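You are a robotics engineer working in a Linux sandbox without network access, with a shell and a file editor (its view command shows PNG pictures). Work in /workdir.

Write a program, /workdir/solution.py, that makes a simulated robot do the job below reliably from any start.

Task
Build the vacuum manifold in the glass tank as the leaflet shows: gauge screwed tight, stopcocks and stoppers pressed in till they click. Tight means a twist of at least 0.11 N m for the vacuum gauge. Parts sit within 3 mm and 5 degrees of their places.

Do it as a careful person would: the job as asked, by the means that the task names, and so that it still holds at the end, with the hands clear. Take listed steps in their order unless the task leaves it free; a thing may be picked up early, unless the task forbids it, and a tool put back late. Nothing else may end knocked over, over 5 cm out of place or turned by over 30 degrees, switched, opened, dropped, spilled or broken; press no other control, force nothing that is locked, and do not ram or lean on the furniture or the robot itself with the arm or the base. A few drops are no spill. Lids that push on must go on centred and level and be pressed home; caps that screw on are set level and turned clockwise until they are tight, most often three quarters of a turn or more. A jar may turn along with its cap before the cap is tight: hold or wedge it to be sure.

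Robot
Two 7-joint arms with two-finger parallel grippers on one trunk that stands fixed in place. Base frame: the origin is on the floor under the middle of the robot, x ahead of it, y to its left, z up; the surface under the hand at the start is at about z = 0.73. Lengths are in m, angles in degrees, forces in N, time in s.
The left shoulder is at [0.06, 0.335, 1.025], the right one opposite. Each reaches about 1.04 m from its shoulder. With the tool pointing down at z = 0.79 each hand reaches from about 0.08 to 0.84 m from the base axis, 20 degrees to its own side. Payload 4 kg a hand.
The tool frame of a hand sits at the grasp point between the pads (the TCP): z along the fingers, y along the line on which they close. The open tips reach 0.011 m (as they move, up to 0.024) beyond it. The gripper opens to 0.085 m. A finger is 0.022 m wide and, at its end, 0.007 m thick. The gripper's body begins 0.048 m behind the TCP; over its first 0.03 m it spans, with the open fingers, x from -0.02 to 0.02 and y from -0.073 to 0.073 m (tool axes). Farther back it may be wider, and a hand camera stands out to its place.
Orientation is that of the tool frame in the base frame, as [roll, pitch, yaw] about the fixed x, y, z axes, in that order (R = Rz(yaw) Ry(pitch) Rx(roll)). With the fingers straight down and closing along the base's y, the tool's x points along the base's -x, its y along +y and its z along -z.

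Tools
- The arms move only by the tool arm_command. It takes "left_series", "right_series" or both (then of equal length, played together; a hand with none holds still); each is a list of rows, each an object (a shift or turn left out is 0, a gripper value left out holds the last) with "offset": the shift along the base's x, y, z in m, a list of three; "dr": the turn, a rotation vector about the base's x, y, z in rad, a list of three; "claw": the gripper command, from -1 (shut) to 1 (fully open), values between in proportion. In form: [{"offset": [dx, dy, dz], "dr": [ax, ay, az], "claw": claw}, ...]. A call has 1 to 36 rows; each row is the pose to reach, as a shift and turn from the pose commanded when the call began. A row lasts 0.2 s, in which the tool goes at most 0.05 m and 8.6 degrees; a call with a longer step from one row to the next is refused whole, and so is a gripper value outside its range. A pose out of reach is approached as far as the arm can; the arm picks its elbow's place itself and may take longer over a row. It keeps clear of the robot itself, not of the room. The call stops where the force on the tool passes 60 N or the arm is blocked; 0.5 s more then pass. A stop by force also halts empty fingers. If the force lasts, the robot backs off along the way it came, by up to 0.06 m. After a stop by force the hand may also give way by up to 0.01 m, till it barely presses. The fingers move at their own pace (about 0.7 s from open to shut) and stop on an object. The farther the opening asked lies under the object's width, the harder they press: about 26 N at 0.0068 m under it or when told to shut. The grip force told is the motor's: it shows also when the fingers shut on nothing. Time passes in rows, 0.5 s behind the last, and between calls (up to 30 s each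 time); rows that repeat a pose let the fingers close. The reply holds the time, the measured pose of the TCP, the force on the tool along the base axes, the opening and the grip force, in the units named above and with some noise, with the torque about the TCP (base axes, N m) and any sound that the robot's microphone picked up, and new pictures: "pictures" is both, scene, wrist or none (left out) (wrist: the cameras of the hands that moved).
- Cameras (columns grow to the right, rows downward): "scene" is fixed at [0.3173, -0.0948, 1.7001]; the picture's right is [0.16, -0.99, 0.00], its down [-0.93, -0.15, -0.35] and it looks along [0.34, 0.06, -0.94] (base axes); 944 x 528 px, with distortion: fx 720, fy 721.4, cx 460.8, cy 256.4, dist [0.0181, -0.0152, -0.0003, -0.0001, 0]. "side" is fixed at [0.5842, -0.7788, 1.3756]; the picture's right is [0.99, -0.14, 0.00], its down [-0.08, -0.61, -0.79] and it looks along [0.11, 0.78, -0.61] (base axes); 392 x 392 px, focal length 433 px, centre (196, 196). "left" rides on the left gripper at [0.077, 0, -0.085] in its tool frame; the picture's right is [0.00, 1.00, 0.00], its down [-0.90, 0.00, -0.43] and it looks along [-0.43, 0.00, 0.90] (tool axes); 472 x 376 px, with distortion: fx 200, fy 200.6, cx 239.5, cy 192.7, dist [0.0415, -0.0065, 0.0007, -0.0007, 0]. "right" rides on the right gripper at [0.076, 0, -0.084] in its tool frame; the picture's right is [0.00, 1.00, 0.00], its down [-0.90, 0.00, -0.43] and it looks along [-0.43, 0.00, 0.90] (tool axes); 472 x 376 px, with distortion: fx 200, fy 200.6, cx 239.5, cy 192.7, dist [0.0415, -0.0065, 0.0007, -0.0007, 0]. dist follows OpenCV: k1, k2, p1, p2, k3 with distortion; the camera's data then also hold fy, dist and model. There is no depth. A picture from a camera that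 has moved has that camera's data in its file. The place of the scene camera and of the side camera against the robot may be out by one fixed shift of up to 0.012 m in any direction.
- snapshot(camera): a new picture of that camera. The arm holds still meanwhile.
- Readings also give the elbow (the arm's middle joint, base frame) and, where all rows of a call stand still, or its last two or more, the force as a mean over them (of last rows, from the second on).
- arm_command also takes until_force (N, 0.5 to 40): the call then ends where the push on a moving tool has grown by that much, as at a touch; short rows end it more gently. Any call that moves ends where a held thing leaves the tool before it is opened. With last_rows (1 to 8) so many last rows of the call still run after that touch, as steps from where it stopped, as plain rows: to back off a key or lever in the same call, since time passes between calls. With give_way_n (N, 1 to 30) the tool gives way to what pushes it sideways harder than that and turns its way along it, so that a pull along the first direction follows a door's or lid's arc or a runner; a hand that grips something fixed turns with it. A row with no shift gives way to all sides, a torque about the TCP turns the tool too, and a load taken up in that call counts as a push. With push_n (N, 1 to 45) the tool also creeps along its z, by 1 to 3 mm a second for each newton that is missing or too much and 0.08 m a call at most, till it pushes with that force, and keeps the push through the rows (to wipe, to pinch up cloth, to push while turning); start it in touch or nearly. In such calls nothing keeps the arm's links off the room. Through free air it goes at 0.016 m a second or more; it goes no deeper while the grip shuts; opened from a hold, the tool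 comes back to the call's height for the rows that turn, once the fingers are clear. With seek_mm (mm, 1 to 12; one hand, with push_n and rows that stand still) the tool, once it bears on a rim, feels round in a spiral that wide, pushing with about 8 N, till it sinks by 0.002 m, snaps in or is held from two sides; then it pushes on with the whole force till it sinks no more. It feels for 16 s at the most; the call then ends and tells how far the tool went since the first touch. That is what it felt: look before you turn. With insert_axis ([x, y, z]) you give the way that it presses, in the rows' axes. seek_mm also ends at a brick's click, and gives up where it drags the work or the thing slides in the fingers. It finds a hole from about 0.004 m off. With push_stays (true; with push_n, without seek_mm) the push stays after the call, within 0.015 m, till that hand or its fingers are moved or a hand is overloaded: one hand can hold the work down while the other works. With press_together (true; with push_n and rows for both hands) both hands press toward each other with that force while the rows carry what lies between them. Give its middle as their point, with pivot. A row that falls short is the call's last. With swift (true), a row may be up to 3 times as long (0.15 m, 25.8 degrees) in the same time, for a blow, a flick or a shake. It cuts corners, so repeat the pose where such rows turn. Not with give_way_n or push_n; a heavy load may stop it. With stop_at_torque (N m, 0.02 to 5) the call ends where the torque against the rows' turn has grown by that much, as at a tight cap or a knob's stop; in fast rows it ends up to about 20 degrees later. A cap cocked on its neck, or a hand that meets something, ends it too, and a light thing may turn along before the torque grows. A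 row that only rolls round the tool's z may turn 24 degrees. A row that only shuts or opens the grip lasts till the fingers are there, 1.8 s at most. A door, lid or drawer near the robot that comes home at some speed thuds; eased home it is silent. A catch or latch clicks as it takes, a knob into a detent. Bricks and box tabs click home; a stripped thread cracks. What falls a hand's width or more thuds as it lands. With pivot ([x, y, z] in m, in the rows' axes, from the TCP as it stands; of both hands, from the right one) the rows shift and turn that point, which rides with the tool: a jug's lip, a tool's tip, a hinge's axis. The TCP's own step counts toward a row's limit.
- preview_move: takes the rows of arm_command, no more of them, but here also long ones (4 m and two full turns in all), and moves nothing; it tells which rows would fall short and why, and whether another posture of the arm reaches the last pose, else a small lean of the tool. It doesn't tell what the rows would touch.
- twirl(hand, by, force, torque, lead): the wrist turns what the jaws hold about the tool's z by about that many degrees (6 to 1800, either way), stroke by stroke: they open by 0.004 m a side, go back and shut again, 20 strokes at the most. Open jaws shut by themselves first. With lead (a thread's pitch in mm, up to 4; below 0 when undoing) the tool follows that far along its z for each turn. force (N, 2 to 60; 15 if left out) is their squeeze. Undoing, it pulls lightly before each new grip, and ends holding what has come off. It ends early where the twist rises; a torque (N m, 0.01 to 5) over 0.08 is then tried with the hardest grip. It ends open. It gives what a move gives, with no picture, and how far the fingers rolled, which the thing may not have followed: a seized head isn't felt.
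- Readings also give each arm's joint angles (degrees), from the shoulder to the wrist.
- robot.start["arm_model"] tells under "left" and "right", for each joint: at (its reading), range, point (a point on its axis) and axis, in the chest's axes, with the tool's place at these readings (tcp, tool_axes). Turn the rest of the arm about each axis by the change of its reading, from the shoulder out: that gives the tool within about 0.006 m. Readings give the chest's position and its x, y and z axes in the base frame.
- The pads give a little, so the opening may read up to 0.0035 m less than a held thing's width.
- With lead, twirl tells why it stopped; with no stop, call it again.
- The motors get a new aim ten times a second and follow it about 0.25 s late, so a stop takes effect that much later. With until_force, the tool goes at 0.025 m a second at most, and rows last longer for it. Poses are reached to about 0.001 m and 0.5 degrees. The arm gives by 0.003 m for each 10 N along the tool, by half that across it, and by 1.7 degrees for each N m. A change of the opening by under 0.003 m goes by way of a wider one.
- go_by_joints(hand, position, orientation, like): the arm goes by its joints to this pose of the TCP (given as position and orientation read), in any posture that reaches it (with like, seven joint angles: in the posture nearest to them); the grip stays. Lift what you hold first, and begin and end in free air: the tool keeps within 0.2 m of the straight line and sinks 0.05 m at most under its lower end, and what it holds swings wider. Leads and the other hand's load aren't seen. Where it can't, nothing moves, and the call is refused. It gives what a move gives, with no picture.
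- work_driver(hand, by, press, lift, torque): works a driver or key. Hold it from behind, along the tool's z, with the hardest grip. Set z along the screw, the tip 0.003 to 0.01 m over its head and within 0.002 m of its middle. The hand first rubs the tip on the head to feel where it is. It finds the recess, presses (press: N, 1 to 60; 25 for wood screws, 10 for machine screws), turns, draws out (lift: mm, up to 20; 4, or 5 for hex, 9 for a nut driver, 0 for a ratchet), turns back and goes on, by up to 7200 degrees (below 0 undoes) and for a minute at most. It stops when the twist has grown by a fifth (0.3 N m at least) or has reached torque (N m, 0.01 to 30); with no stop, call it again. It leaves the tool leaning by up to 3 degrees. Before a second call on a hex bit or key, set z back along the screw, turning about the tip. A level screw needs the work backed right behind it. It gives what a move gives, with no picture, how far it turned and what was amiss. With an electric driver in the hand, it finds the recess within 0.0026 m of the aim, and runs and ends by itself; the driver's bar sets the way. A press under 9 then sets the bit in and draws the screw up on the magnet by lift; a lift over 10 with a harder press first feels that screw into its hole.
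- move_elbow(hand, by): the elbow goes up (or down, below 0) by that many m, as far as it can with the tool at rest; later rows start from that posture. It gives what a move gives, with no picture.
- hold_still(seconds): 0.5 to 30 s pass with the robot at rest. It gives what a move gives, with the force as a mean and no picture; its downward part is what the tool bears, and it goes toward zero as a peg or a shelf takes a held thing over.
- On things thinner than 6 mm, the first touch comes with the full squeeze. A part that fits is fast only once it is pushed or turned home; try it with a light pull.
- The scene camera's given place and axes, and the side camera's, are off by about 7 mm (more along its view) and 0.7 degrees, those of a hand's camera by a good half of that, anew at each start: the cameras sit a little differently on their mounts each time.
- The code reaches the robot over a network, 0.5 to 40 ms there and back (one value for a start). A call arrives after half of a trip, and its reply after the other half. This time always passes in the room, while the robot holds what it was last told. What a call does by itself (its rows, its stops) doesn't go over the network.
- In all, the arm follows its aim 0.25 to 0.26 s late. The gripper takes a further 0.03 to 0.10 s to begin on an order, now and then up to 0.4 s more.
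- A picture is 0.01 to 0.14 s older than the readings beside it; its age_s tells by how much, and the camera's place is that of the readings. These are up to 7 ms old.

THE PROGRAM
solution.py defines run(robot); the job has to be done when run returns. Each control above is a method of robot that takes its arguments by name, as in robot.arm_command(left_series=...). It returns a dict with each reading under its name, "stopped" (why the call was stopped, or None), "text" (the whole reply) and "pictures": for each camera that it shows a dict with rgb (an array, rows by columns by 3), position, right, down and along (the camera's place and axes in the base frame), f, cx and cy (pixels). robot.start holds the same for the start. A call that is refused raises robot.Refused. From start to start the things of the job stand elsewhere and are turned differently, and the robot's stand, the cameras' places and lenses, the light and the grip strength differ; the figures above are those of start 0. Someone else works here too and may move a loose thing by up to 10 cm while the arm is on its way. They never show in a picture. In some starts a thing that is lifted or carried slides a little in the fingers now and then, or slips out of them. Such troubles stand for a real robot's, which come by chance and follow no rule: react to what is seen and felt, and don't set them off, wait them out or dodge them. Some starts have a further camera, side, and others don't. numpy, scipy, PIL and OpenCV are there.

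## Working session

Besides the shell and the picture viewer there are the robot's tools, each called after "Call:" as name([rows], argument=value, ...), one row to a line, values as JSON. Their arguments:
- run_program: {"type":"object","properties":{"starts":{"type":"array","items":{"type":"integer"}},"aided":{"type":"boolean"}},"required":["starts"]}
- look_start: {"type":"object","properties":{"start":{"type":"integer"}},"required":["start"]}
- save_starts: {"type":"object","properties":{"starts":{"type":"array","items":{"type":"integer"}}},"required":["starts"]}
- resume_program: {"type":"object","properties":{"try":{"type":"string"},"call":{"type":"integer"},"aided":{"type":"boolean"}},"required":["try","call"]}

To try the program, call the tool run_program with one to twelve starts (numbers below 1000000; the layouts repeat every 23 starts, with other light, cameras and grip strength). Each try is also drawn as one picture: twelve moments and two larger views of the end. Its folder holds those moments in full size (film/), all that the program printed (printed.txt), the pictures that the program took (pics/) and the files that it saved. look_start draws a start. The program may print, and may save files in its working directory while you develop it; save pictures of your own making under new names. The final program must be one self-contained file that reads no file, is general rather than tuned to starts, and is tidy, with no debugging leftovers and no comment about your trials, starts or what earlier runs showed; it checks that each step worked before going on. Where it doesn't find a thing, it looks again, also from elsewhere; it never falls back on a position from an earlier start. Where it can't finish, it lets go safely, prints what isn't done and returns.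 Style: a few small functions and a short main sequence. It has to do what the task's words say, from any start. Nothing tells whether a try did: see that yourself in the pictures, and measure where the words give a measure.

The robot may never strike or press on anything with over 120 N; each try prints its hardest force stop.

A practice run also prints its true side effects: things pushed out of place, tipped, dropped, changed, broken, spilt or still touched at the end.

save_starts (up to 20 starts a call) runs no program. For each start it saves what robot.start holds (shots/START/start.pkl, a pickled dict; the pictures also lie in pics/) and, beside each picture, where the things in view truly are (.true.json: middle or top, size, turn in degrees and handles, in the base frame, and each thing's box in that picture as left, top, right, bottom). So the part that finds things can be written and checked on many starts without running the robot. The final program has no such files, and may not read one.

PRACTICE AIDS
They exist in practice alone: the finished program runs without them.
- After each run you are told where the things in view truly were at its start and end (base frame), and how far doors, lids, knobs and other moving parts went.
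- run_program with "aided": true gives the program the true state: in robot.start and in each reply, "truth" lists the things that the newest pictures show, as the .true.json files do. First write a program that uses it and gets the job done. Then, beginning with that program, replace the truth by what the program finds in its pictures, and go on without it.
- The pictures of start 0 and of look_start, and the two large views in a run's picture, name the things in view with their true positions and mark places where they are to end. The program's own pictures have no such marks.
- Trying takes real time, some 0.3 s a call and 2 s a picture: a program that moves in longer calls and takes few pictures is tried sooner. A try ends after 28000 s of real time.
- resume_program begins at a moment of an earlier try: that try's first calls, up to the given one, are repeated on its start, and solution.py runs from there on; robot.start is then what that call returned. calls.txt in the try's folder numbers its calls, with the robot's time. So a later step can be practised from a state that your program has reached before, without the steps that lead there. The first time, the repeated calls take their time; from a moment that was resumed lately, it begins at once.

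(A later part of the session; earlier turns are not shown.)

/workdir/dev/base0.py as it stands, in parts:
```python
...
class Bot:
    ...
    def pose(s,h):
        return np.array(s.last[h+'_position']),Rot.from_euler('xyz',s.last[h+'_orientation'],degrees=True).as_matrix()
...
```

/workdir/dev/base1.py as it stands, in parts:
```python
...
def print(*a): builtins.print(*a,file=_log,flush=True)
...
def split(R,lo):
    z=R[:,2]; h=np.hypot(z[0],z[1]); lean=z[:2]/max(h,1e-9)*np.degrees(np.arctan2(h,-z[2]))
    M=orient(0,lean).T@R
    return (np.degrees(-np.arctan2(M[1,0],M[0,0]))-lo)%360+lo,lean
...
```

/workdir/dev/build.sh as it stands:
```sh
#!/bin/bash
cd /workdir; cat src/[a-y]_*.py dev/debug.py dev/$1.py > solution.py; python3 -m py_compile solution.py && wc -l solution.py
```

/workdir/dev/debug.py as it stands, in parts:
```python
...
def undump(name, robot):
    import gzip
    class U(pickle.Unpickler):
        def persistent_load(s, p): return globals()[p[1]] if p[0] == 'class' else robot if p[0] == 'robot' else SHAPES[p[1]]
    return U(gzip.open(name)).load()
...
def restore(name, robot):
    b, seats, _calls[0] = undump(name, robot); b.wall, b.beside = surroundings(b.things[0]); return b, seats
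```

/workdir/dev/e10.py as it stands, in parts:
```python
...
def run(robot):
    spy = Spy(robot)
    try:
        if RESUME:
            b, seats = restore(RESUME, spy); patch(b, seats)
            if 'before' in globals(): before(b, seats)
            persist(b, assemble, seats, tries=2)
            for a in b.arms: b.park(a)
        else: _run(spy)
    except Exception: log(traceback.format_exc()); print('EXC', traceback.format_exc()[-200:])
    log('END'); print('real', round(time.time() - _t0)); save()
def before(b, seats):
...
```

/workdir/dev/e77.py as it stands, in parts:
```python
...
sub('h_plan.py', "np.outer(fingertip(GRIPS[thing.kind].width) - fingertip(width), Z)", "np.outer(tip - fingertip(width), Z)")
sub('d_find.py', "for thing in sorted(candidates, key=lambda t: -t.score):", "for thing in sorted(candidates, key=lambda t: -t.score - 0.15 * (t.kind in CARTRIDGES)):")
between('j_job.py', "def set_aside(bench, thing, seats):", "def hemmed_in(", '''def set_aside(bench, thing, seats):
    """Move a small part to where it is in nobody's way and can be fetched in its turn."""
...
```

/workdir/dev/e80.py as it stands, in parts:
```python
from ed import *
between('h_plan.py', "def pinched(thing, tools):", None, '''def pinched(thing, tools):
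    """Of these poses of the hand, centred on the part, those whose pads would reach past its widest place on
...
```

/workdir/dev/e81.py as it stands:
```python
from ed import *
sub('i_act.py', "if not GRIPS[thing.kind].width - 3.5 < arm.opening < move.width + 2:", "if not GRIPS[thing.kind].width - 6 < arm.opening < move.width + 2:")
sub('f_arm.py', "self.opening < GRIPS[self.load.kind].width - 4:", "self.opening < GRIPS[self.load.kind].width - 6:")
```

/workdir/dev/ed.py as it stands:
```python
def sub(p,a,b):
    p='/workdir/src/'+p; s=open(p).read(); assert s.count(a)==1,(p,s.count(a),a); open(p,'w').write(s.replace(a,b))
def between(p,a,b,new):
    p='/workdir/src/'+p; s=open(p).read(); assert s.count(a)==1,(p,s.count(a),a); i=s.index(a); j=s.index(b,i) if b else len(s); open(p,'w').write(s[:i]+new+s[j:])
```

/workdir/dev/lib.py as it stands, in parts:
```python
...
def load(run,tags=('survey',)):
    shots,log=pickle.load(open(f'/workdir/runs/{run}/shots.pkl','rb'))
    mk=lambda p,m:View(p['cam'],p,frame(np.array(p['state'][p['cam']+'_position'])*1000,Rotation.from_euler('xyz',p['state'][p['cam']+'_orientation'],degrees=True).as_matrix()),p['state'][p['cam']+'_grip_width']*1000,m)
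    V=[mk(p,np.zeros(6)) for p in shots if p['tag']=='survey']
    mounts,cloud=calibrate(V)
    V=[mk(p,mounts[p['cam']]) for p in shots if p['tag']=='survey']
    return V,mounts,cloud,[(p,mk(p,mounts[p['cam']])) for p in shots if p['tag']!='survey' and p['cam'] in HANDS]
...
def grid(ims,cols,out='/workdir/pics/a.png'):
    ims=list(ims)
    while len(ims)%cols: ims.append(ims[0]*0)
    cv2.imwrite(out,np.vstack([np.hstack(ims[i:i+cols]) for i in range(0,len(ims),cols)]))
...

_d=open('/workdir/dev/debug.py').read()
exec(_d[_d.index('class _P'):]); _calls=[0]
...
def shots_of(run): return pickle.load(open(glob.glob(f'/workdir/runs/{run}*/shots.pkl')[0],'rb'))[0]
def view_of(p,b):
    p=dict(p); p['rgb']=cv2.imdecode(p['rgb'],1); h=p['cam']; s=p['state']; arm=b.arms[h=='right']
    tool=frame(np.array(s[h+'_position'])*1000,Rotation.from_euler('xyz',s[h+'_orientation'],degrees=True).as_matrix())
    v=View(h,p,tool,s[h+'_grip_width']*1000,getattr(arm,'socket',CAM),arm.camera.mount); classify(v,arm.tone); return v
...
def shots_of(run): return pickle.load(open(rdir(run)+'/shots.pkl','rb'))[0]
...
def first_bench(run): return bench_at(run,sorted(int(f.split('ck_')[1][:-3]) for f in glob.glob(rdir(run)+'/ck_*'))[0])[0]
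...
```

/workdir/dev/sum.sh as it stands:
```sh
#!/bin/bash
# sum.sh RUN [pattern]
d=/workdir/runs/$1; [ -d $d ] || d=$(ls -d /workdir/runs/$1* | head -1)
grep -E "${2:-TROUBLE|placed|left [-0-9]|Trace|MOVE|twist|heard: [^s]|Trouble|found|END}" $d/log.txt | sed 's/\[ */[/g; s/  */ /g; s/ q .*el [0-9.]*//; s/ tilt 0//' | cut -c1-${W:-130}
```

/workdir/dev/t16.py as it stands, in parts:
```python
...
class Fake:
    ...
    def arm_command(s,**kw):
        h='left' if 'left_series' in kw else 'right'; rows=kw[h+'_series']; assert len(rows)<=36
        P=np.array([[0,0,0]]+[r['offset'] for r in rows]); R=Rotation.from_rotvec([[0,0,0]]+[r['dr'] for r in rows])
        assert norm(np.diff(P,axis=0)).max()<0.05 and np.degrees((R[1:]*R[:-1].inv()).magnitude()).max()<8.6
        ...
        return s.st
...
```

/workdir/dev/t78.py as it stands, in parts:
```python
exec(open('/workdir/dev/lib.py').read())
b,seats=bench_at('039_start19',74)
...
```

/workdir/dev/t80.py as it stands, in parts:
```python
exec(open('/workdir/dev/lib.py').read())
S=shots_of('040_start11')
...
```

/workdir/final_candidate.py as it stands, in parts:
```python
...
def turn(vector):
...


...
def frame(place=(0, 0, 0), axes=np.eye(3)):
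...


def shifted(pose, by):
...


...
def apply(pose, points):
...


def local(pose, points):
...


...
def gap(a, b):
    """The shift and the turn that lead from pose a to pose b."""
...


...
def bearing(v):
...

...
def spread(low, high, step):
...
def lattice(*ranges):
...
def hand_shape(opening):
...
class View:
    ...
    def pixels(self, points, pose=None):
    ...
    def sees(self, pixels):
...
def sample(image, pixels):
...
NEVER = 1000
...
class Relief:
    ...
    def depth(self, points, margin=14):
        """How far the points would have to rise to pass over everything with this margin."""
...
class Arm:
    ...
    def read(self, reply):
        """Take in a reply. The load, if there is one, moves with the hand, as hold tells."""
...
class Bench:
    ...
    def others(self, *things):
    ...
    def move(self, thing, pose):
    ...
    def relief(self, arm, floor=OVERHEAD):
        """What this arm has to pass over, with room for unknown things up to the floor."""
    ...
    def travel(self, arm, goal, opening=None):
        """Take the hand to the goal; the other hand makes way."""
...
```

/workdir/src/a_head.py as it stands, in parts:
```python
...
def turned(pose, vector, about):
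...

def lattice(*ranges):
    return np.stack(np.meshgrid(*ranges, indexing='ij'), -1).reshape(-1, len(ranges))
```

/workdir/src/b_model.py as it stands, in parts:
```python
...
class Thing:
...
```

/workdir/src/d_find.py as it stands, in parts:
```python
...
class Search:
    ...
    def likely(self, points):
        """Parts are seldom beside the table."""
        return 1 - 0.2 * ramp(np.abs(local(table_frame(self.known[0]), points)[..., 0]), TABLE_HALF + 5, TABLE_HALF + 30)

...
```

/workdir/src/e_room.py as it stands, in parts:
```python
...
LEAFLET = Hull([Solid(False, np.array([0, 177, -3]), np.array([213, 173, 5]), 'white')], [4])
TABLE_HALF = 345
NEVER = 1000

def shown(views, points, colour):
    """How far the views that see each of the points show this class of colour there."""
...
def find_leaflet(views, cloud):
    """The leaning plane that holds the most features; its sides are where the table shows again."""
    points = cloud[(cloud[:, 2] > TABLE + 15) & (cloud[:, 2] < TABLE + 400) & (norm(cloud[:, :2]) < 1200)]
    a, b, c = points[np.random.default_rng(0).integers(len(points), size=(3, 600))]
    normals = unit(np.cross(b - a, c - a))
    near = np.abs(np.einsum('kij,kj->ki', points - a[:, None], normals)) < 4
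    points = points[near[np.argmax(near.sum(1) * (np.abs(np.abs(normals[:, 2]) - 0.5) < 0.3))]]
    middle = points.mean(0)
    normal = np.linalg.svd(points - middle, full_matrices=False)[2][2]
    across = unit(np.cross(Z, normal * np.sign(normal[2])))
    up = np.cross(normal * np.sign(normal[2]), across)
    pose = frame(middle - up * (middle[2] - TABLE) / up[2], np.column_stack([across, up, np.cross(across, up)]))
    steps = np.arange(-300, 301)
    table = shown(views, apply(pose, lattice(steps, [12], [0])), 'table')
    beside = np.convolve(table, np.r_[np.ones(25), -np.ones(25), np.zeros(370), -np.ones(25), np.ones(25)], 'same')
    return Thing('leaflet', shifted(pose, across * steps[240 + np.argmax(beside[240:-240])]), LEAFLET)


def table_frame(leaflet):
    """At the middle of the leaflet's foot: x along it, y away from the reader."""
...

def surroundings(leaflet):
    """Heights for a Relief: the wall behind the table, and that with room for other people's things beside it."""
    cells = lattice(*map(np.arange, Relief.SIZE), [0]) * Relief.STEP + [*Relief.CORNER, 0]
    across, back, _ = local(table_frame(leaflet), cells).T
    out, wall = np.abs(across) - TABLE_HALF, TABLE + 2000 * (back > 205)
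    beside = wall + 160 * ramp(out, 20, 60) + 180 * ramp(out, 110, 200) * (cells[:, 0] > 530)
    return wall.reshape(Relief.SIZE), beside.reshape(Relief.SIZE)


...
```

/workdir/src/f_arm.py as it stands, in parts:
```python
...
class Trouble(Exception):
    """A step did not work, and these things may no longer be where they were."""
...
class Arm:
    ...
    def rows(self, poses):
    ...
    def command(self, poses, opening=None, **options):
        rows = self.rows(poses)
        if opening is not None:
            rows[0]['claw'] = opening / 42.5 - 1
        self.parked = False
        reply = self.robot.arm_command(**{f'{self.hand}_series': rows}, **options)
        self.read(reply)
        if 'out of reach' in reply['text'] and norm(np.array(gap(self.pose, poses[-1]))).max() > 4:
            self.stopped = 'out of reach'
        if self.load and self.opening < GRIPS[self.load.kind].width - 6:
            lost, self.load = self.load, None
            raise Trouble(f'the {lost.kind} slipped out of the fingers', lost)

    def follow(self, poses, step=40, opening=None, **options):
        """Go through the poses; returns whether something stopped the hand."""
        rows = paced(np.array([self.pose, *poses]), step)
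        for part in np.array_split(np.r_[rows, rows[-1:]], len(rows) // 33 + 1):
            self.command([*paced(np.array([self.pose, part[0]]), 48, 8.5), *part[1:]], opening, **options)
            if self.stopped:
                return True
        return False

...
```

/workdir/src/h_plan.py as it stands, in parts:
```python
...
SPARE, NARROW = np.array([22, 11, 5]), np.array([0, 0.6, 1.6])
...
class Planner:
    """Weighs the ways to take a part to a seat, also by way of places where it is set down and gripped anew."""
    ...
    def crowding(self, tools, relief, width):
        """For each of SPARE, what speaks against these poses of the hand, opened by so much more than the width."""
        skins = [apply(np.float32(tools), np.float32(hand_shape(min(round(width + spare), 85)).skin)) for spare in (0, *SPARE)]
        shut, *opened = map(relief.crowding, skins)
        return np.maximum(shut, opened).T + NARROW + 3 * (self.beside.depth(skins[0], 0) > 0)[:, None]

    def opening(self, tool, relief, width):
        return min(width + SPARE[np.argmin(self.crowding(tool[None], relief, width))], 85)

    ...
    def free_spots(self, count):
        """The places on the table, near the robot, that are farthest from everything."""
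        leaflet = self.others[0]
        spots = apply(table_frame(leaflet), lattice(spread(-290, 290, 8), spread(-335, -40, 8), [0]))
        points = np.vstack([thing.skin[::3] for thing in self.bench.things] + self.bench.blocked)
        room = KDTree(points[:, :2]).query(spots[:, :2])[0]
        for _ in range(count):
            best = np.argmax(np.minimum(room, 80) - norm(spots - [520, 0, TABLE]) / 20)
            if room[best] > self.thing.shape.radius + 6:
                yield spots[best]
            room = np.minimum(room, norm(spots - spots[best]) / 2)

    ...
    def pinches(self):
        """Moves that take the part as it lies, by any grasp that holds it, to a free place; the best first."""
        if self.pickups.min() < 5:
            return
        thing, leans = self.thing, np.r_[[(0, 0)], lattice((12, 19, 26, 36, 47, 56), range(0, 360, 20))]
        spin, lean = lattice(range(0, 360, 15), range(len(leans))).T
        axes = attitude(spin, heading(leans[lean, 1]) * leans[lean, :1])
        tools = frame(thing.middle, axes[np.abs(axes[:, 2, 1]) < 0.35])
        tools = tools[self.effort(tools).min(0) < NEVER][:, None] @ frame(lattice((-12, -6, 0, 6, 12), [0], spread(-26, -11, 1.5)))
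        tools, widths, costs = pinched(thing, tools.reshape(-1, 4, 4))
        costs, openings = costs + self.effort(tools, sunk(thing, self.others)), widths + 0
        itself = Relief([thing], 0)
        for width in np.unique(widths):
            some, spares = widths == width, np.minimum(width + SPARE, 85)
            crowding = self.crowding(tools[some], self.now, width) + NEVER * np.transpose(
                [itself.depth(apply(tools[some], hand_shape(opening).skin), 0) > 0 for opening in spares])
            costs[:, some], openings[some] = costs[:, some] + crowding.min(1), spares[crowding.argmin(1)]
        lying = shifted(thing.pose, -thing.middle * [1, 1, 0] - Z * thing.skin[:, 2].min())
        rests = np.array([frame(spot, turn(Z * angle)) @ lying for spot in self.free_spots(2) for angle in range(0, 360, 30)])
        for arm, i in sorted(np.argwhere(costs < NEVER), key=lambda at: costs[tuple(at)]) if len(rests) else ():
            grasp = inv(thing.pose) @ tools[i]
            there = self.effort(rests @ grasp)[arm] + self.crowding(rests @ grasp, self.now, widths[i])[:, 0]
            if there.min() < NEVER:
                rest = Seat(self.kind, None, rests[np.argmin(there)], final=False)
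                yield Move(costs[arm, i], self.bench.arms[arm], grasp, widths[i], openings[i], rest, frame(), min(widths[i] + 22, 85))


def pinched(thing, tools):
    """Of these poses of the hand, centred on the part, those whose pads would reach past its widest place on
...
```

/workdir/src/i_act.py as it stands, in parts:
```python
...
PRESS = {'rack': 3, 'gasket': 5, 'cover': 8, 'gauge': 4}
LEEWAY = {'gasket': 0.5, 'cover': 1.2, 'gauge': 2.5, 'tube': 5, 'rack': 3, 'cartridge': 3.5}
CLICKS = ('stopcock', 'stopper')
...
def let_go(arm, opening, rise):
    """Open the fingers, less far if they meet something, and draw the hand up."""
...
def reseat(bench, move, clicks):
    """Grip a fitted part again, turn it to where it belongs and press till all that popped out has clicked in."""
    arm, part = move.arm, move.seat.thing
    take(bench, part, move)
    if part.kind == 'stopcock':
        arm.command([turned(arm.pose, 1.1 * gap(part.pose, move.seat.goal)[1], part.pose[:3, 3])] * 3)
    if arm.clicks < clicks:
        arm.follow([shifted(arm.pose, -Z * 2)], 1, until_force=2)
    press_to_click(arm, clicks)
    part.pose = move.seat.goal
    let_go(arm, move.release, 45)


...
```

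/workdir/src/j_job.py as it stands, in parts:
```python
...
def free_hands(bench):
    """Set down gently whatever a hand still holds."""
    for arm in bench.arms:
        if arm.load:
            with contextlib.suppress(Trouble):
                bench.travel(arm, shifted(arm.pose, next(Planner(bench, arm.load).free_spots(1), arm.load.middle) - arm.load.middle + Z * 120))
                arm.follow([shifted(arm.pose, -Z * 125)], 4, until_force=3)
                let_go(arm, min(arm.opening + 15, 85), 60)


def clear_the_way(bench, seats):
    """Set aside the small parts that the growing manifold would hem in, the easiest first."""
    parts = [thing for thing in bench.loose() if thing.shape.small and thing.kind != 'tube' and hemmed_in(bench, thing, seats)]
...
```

```bash
cd /workdir; cat > /tmp/e1.py <<'E'
exec(open('/workdir/dev/ed.py').read())
sub('e_room.py',"TABLE_HALF = 345\n","TABLE_HALF, TABLE_FRONT = 345, -368\n")
between('e_room.py',"    return Thing('leaflet', shifted(pose","def surroundings",'''    leaflet = Thing('leaflet', shifted(pose, across * steps[240 + np.argmax(beside[240:-240])]), LEAFLET)
    leaflet.table = find_table(views, frame(leaflet.pose[:3, 3], turn(Z * bearing(across))))
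    return leaflet


def find_table(views, rough):
    """The table's frame, x along it from its middle and y away from the robot: where its colour ends at its edges."""
    steps = spread(-500, 500, 6)
    plan = shown(views, apply(rough, lattice(steps, steps, [0])), 'table').reshape(len(steps), -1)
    shifts = lattice(spread(-120, 120, 4), spread(-32, 32, 4), spread(-5, 5, 1))
    poses = frame(shifts * [1, 1, 0], turn(shifts * Z))

    def table_at(inset):
        half, front = TABLE_HALF - inset, TABLE_FRONT + inset
        edges = np.r_[lattice([-half, half], spread(-350, 150, 20), [0]), lattice(spread(-330, 330, 20), [front], [0])]
        return ndimage.map_coordinates(plan, (apply(poses, edges).T[:2] - steps[0]) / (steps[1] - steps[0]), order=1).mean(0)

    return rough @ poses[np.argmax(table_at(6) + table_at(15) - table_at(-6) - table_at(-15))]


def table_points(leaflet, step):
    """Points on the table and a little beyond it, but for those under the leaflet."""
    points = apply(leaflet.table, lattice(spread(-TABLE_HALF - 50, TABLE_HALF + 50, step), spread(-380, 190, step), [15]))
    across, up, _ = local(leaflet.pose, points).T
    return points[(up < 10) | (np.abs(across) > 225)]


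''')
sub('e_room.py',"local(table_frame(leaflet), cells)","local(leaflet.table, cells)")
sub('d_find.py',"table_frame(self.known[0])","self.known[0].table")
sub('h_plan.py',"""        leaflet = self.others[0]
        spots = apply(table_frame(leaflet), lattice(""","""        spots = apply(self.others[0].table, lattice(""")
E
python3 /tmp/e1.py; sed -n '/^class Thing/,/^def /p' src/b_model.py
cat > dev/t81.py <<'E'
exec(open('/workdir/dev/lib.py').read())
runs='035_start0 034_start1 034_start2 038_start3 039_start4 039_start5 040_start6 035_start7 039_start8 040_start9 034_start10 040_start11 034_start12 040_start13 040_start37 040_start15 034_start16 038_start17 035_start18 039_start19 040_start66 038_start21 038_start22 039_start14 039_start20'.split()
ims=[]
for run in runs:
    b=first_bench(run); S=shots_of(run)
    V=[view_of(p,b) for p in S[:12]]; L=b.things[0]; t=time.time()
    rough=frame(L.pose[:3,3],turn(Z*bearing(L.pose[:3,0]))); T=find_table(V,rough); print(run,local(rough,T[:3,3])[:2],round(gap(rough,T)[1][2]),round(time.time()-t,1),T[:2,3],round(bearing(T[:3,0]),1))
    xs,ys=np.arange(-480,481,5),np.arange(240,-481,-5)
    P=apply(T,lattice(ys,xs,[0])[:,[1,0,2]])
    col=np.array([np.where(v.sees(v.pixels(P))[:,None],sample(v.rgb,v.pixels(P)),np.nan) for v in V])
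    im=np.uint8(np.nan_to_num(np.nanmedian(col,0))).reshape(len(ys),len(xs),3)[...,::-1].copy(); im=cv2.resize(im,(321,241))
    px=lambda x,y:(int((x+480)/3),int((240-y)/3))
    cv2.rectangle(im,px(-345,205),px(345,-368),(0,255,0),1)
    cv2.putText(im,run,(5,15),0,0.5,(255,255,255),1); ims.append(im)
grid(ims,5)
E
python3 - <<'E'
p='/workdir/dev/debug.py'; s=open(p).read()
s=s.replace("b, seats, _calls[0] = undump(name, robot); b.wall","b, seats, _calls[0] = undump(name, robot); L = b.things[0]; L.__dict__.setdefault('table', frame(L.pose[:3, 3], turn(Z * bearing(L.pose[:3, 0])))); b.wall")
open(p,'w').write(s)
E
python3 -W ignore dev/t81.py
```

```text
class Thing:
    score, exact, inspected, seat = 1, True, False, None

    def __init__(self, kind, pose, shape=None):
        self.kind, self.pose, self.shape = kind, pose, shape or SHAPES[kind]

    @property
    def base(self):
        """The thing that this one has been fitted to."""
        return self.seat and self.seat.footing

    @property
    def skin(self):
        return apply(self.pose, self.shape.skin)

    @property
    def middle(self):
        return apply(self.pose, self.shape.middle)

    def hits(self, eye, rays, solids):
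        """For each of these solids, how far from the eye each ray enters it."""
        eye, rays = local(self.pose, eye), rays @ self.pose[:3, :3]
        return np.reshape([ray_hit(s, eye, rays) for s in solids], (len(solids), len(rays)))


def hidden(eye, points, things):
035_start0 [4. 0.] -2 0.2 [788.13 -24.3 ] -90.1
034_start1 [-8. -4.] 1 0.2 [835.99 124.73] -90.2
034_start2 [16. -4.] 1 0.2 [786.51  25.95] -90.5
038_start3 [ -4. -12.] 0 0.2 [750.93 150.12] -45.4
039_start4 [-64.   0.] 0 0.2 [837.8   77.91] -89.4
039_start5 [ 0. -0.] 0 0.2 [837.18  26.35] -89.7
040_start6 [-24. -12.] 1 0.2 [784.92  27.99] -90.0
035_start7 [-8.  8.] -2 0.2 [788.05  26.18] -89.9
039_start8 [-12.  -4.] 2 0.2 [789.26  27.56] -89.9
040_start9 [24. -4.] -2 0.2 [787.31  25.52] -90.2
034_start10 [0. 0.] 0 0.2 [788.31  76.24] -89.7
040_start11 [68. -8.] -1 0.2 [787.28  27.08] -90.1
034_start12 [0. 0.] 0 0.2 [788.73  26.85] -90.0
040_start13 [0. 0.] 0 0.2 [788.52  27.36] -90.1
040_start37 [0. 0.] 0 0.2 [789.5  -23.74] -89.9
040_start15 [-0.  0.] 0 0.2 [789.26  76.54] -90.2
034_start16 [  0. -12.] 0 0.2 [785.85  76.49] -90.2
038_start17 [-0. -0.] 0 0.2 [788.62  26.58] -89.8
035_start18 [32. -4.] 2 0.2 [788.49  25.76] -90.0
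039_start19 [ 0. 12.] 0 0.2 [789.18  28.88] -89.7
040_start66 [ 0. -4.] 0 0.2 [748.94  79.08] -44.8
038_start21 [-16.   8.] -2 0.2 [786.05 129.77] -89.3
038_start22 [0. 0.] 0 0.2 [751.05  81.8 ] -45.0
039_start14 [-0.  0.] 0 0.2 [788.37 -24.08] -90.0
039_start20 [0. 0.] 0 0.2 [751.03  81.95] -45.1
```

```bash
cd /workdir; cat > /tmp/e2.py <<'E'
exec(open('/workdir/dev/ed.py').read())
sub('h_plan.py',"        tools, widths, costs = pinched(thing, tools.reshape(-1, 4, 4))\n",
"        tools, widths, costs = map(np.concatenate, zip(*[pinched(thing, some) for some in batches(tools.reshape(-1, 4, 4))]))\n")
sub('a_head.py',"def lattice(*ranges):",'''def batches(items, size=500):
    return np.array_split(items, len(items) // size + 1)


def lattice(*ranges):''')
sub('i_act.py',"arm.command([turned(arm.pose, 1.1 * gap(part.pose, move.seat.goal)[1], part.pose[:3, 3])] * 3)",
"arm.follow([turned(arm.pose, 1.1 * gap(part.pose, move.seat.goal)[1], part.pose[:3, 3])] * 2)")
sub('i_act.py',"'rack': 3, 'cartridge': 3.5}","'rack': 9, 'cartridge': 3.5}")
sub('f_arm.py',"""        reply = self.robot.arm_command(**{f'{self.hand}_series': rows}, **options)
""","""        try:
            reply = self.robot.arm_command(**{f'{self.hand}_series': rows}, **options)
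        except self.robot.Refused as reason:
            raise Trouble(f'a move was refused ({reason})') from reason
""")
sub('f_arm.py',"for part in np.array_split(np.r_[rows, rows[-1:]], len(rows) // 33 + 1):","for part in batches(np.r_[rows, rows[-1:]], 34):")
sub('j_job.py',"""        if arm.load:
            with contextlib.suppress(Trouble):
                bench.travel(arm, shifted(arm.pose, next(Planner(bench, arm.load).free_spots(1), arm.load.middle) - arm.load.middle + Z * 120))
                arm.follow([shifted(arm.pose, -Z * 125)], 4, until_force=3)
                let_go(arm, min(arm.opening + 15, 85), 60)
""","""        with contextlib.suppress(Trouble):
            if arm.load and not arm.load.seat:
                spot = next(Planner(bench, arm.load).free_spots(1), arm.load.middle)
                bench.travel(arm, shifted(arm.pose, spot - arm.load.middle + Z * 120))
                arm.follow([shifted(arm.pose, -Z * 125)], 4, until_force=3)
            if arm.load:
                let_go(arm, min(arm.opening + 15, 85), 60)
""")
E
python3 /tmp/e2.py; echo "
import resource; print('MB',resource.getrusage(0).ru_maxrss//1024, len(hand_shape(30).skin), len(SHAPES['purple'].skin))" >> dev/t78.py; time python3 dev/t78.py
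```

```text
purple 1002.1387302145899 [('left', 16.7, 35, 46, 12, -0.2, 738.1), ('left', 16.7, 35, 46, 12, 0.2, 738.1), ('left', 17.2, 36, 58, 12, -0.18, 738.6), ('left', 17.2, 36, 58, 12, 0.18, 738.6), ('left', 18.4, 39, 61, 12, -0.18, 738.9), ('left', 18.4, 39, 61, 12, 0.18, 738.9)]
stopcock 9.5092094757491 [('left', 6.9, 14, 25, 12, 0.21, 739.3), ('left', 7.2, 14, 25, 12, -0.21, 739.3), ('left', 7.9, 14, 25, 12, 0.2, 741.1), ('left', 8.0, 16, 38, 0, -0.0, 736.2), ('left', 8.0, 16, 38, 0, -0.0, 737.7), ('left', 8.0, 16, 38, 0, -0.0, 739.2)]
purple 1002.1387302145899 [('left', 11.3, 39, 61, 0, -0.0, 732.7), ('left', 11.3, 39, 61, 0, -0.0, 734.2), ('left', 14.5, 39, 61, 0, -0.0, 735.7), ('left', 16.7, 35, 46, 12, -0.2, 738.1), ('left', 16.7, 35, 46, 12, 0.2, 738.1), ('left', 17.2, 36, 58, 12, -0.18, 738.6)]
1 []
2 []
MB 758 1562 804
real	0m28.333s
user	0m26.444s
sys	0m1.998s
```

```bash
cd /workdir; cat > /tmp/e3.py <<'E'
exec(open('/workdir/dev/ed.py').read())
sub('f_arm.py',"batches(np.r_[rows, rows[-1:]], 34)","batches(np.r_[rows, rows[-1:]], 33)")
between('h_plan.py',"        skins = [apply(np.float32(tools)","    def opening(",'''        costs = []
        for some in batches(np.float32(tools)):
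            skins = [apply(some, np.float32(hand_shape(min(round(width + spare), 85)).skin)) for spare in (0, *SPARE)]
            shut, *opened = map(relief.crowding, skins)
            costs.append(np.maximum(shut, opened).T + NARROW + 3 * (self.beside.depth(skins[0], 0) > 0)[:, None])
        return np.concatenate(costs)

''')
between('h_plan.py',"        for width in np.unique(widths):","        lying = ",'''        for width in np.unique(widths):
            spares = np.minimum(width + SPARE, 85)
            for some in batches(np.flatnonzero(widths == width)):
                crowding = self.crowding(tools[some], self.now, width) + NEVER * np.transpose(
                    [itself.depth(apply(tools[some], hand_shape(opening).skin), 0) > 0 for opening in spares])
                costs[:, some], openings[some] = costs[:, some] + crowding.min(1), spares[crowding.argmin(1)]
''')
E
python3 /tmp/e3.py; time python3 dev/t78.py; python3 - <<'E'
p='/workdir/dev/debug.py'; s=open(p).read()
s=s.replace("print('real', round(time.time() - _t0))","print('real', round(time.time() - _t0), 'MB', __import__('resource').getrusage(0).ru_maxrss // 1024, __import__('resource').getrlimit(9))")
open(p,'w').write(s)
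E
cd dev; for r in 040_start37 040_start66 040_start6 040_start13 040_start15; do echo == $r; W=170 bash sum.sh $r 'TROUBLE|Trace|heard: [^s]|PINCH|END|TAKEN|dab [3-9]'; grep -c MOVE ../runs/$r/log.txt; done
```

```text
purple 1002.1387302145899 [('left', 16.7, 35, 46, 12, -0.2, 738.1), ('left', 16.7, 35, 46, 12, 0.2, 738.1), ('left', 17.2, 36, 58, 12, -0.18, 738.6), ('left', 17.2, 36, 58, 12, 0.18, 738.6), ('left', 18.4, 39, 61, 12, -0.18, 738.9), ('left', 18.4, 39, 61, 12, 0.18, 738.9)]
stopcock 9.5092094757491 [('left', 6.9, 14, 25, 12, 0.21, 739.3), ('left', 7.2, 14, 25, 12, -0.21, 739.3), ('left', 7.9, 14, 25, 12, 0.2, 741.1), ('left', 8.0, 16, 38, 0, -0.0, 736.2), ('left', 8.0, 16, 38, 0, -0.0, 737.7), ('left', 8.0, 16, 38, 0, -0.0, 739.2)]
purple 1002.1387302145899 [('left', 11.3, 39, 61, 0, -0.0, 732.7), ('left', 11.3, 39, 61, 0, -0.0, 734.2), ('left', 14.5, 39, 61, 0, -0.0, 735.7), ('left', 16.7, 35, 46, 12, -0.2, 738.1), ('left', 16.7, 35, 46, 12, 0.2, 738.1), ('left', 17.2, 36, 58, 12, -0.18, 738.6)]
1 []
2 []
MB 325 1562 804
== 040_start37
[121 226] MOVE stopcock [766.1 -211.4 737.4] 91 rightPINCH23 15.5 lean 102 open 45 45 to (None, array([456.6, -243.3, 737.7]), 91)
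[598 1001] dab 3 [0.3 -0.1 -3.4] [0.3 0.3 0. ]
[625 1038] r arm 8 until_force=2.5 p [655.6 -62.9 942.2] w 18.0 F [0.1, 0.8, -0.1] Mz 0.02 heard: pop
[710 1170] TROUBLE the stopper was not where it had been
[784 1279] END
25
== 040_start66
[74 135] MOVE stopper [795.8 -34.1 739.3] 0 rightPINCH20 22.8 lean 19 open 42 42 to (None, array([417.1, -57.9, 730. ]), 0)
[668 1147] END
23
== 040_start6
[412 687] dab 3 [0.5 -0.1 -4. ] [0. -0.1 0.3]
[607 973] END
20
== 040_start13
[293 522] hold stopcock 0.15 slid 0.75 2.7 TAKEN change [-0.1 0. -2.7] [0. -0.3 -0.6] was T? is T?
[375 643] r arm 3 p [623.7 -64.9 885.2] w 14.7 F [0.4, 1.0, 0.3] Mz 0.02 heard: pop
[499 823] TROUBLE the stopper was not where it had been
[590 946] END
21
== 040_start15
[186 322] TROUBLE the gasket slipped out of the fingers
[186 322] TROUBLE the gasket slipped out of the fingers
[227 380] TROUBLE the cover was not where it had been
[425 718] l arm 3 p [660.1 1.7 885.7] w 14.9 F [-0.2, -0.8, 1.7] Mz 0.02 heard: pop
[480 792] dab 3 [-0.8 -0.9 -3.6] [-0.1 0. -0. ]
[541 876] hold stopper 0.09 slid 0.78 2.5 TAKEN change [0.1 -0. 2.4] [0. -0.1 0. ] was T? is T?
[627 1002] END
23
real	0m24.224s
user	0m23.770s
sys	0m0.744s
```

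```bash
cd /workdir; bash dev/build.sh m2; python3 -c "import ast;ast.parse(open('solution.py').read())"
```

```text
2100 solution.py
```

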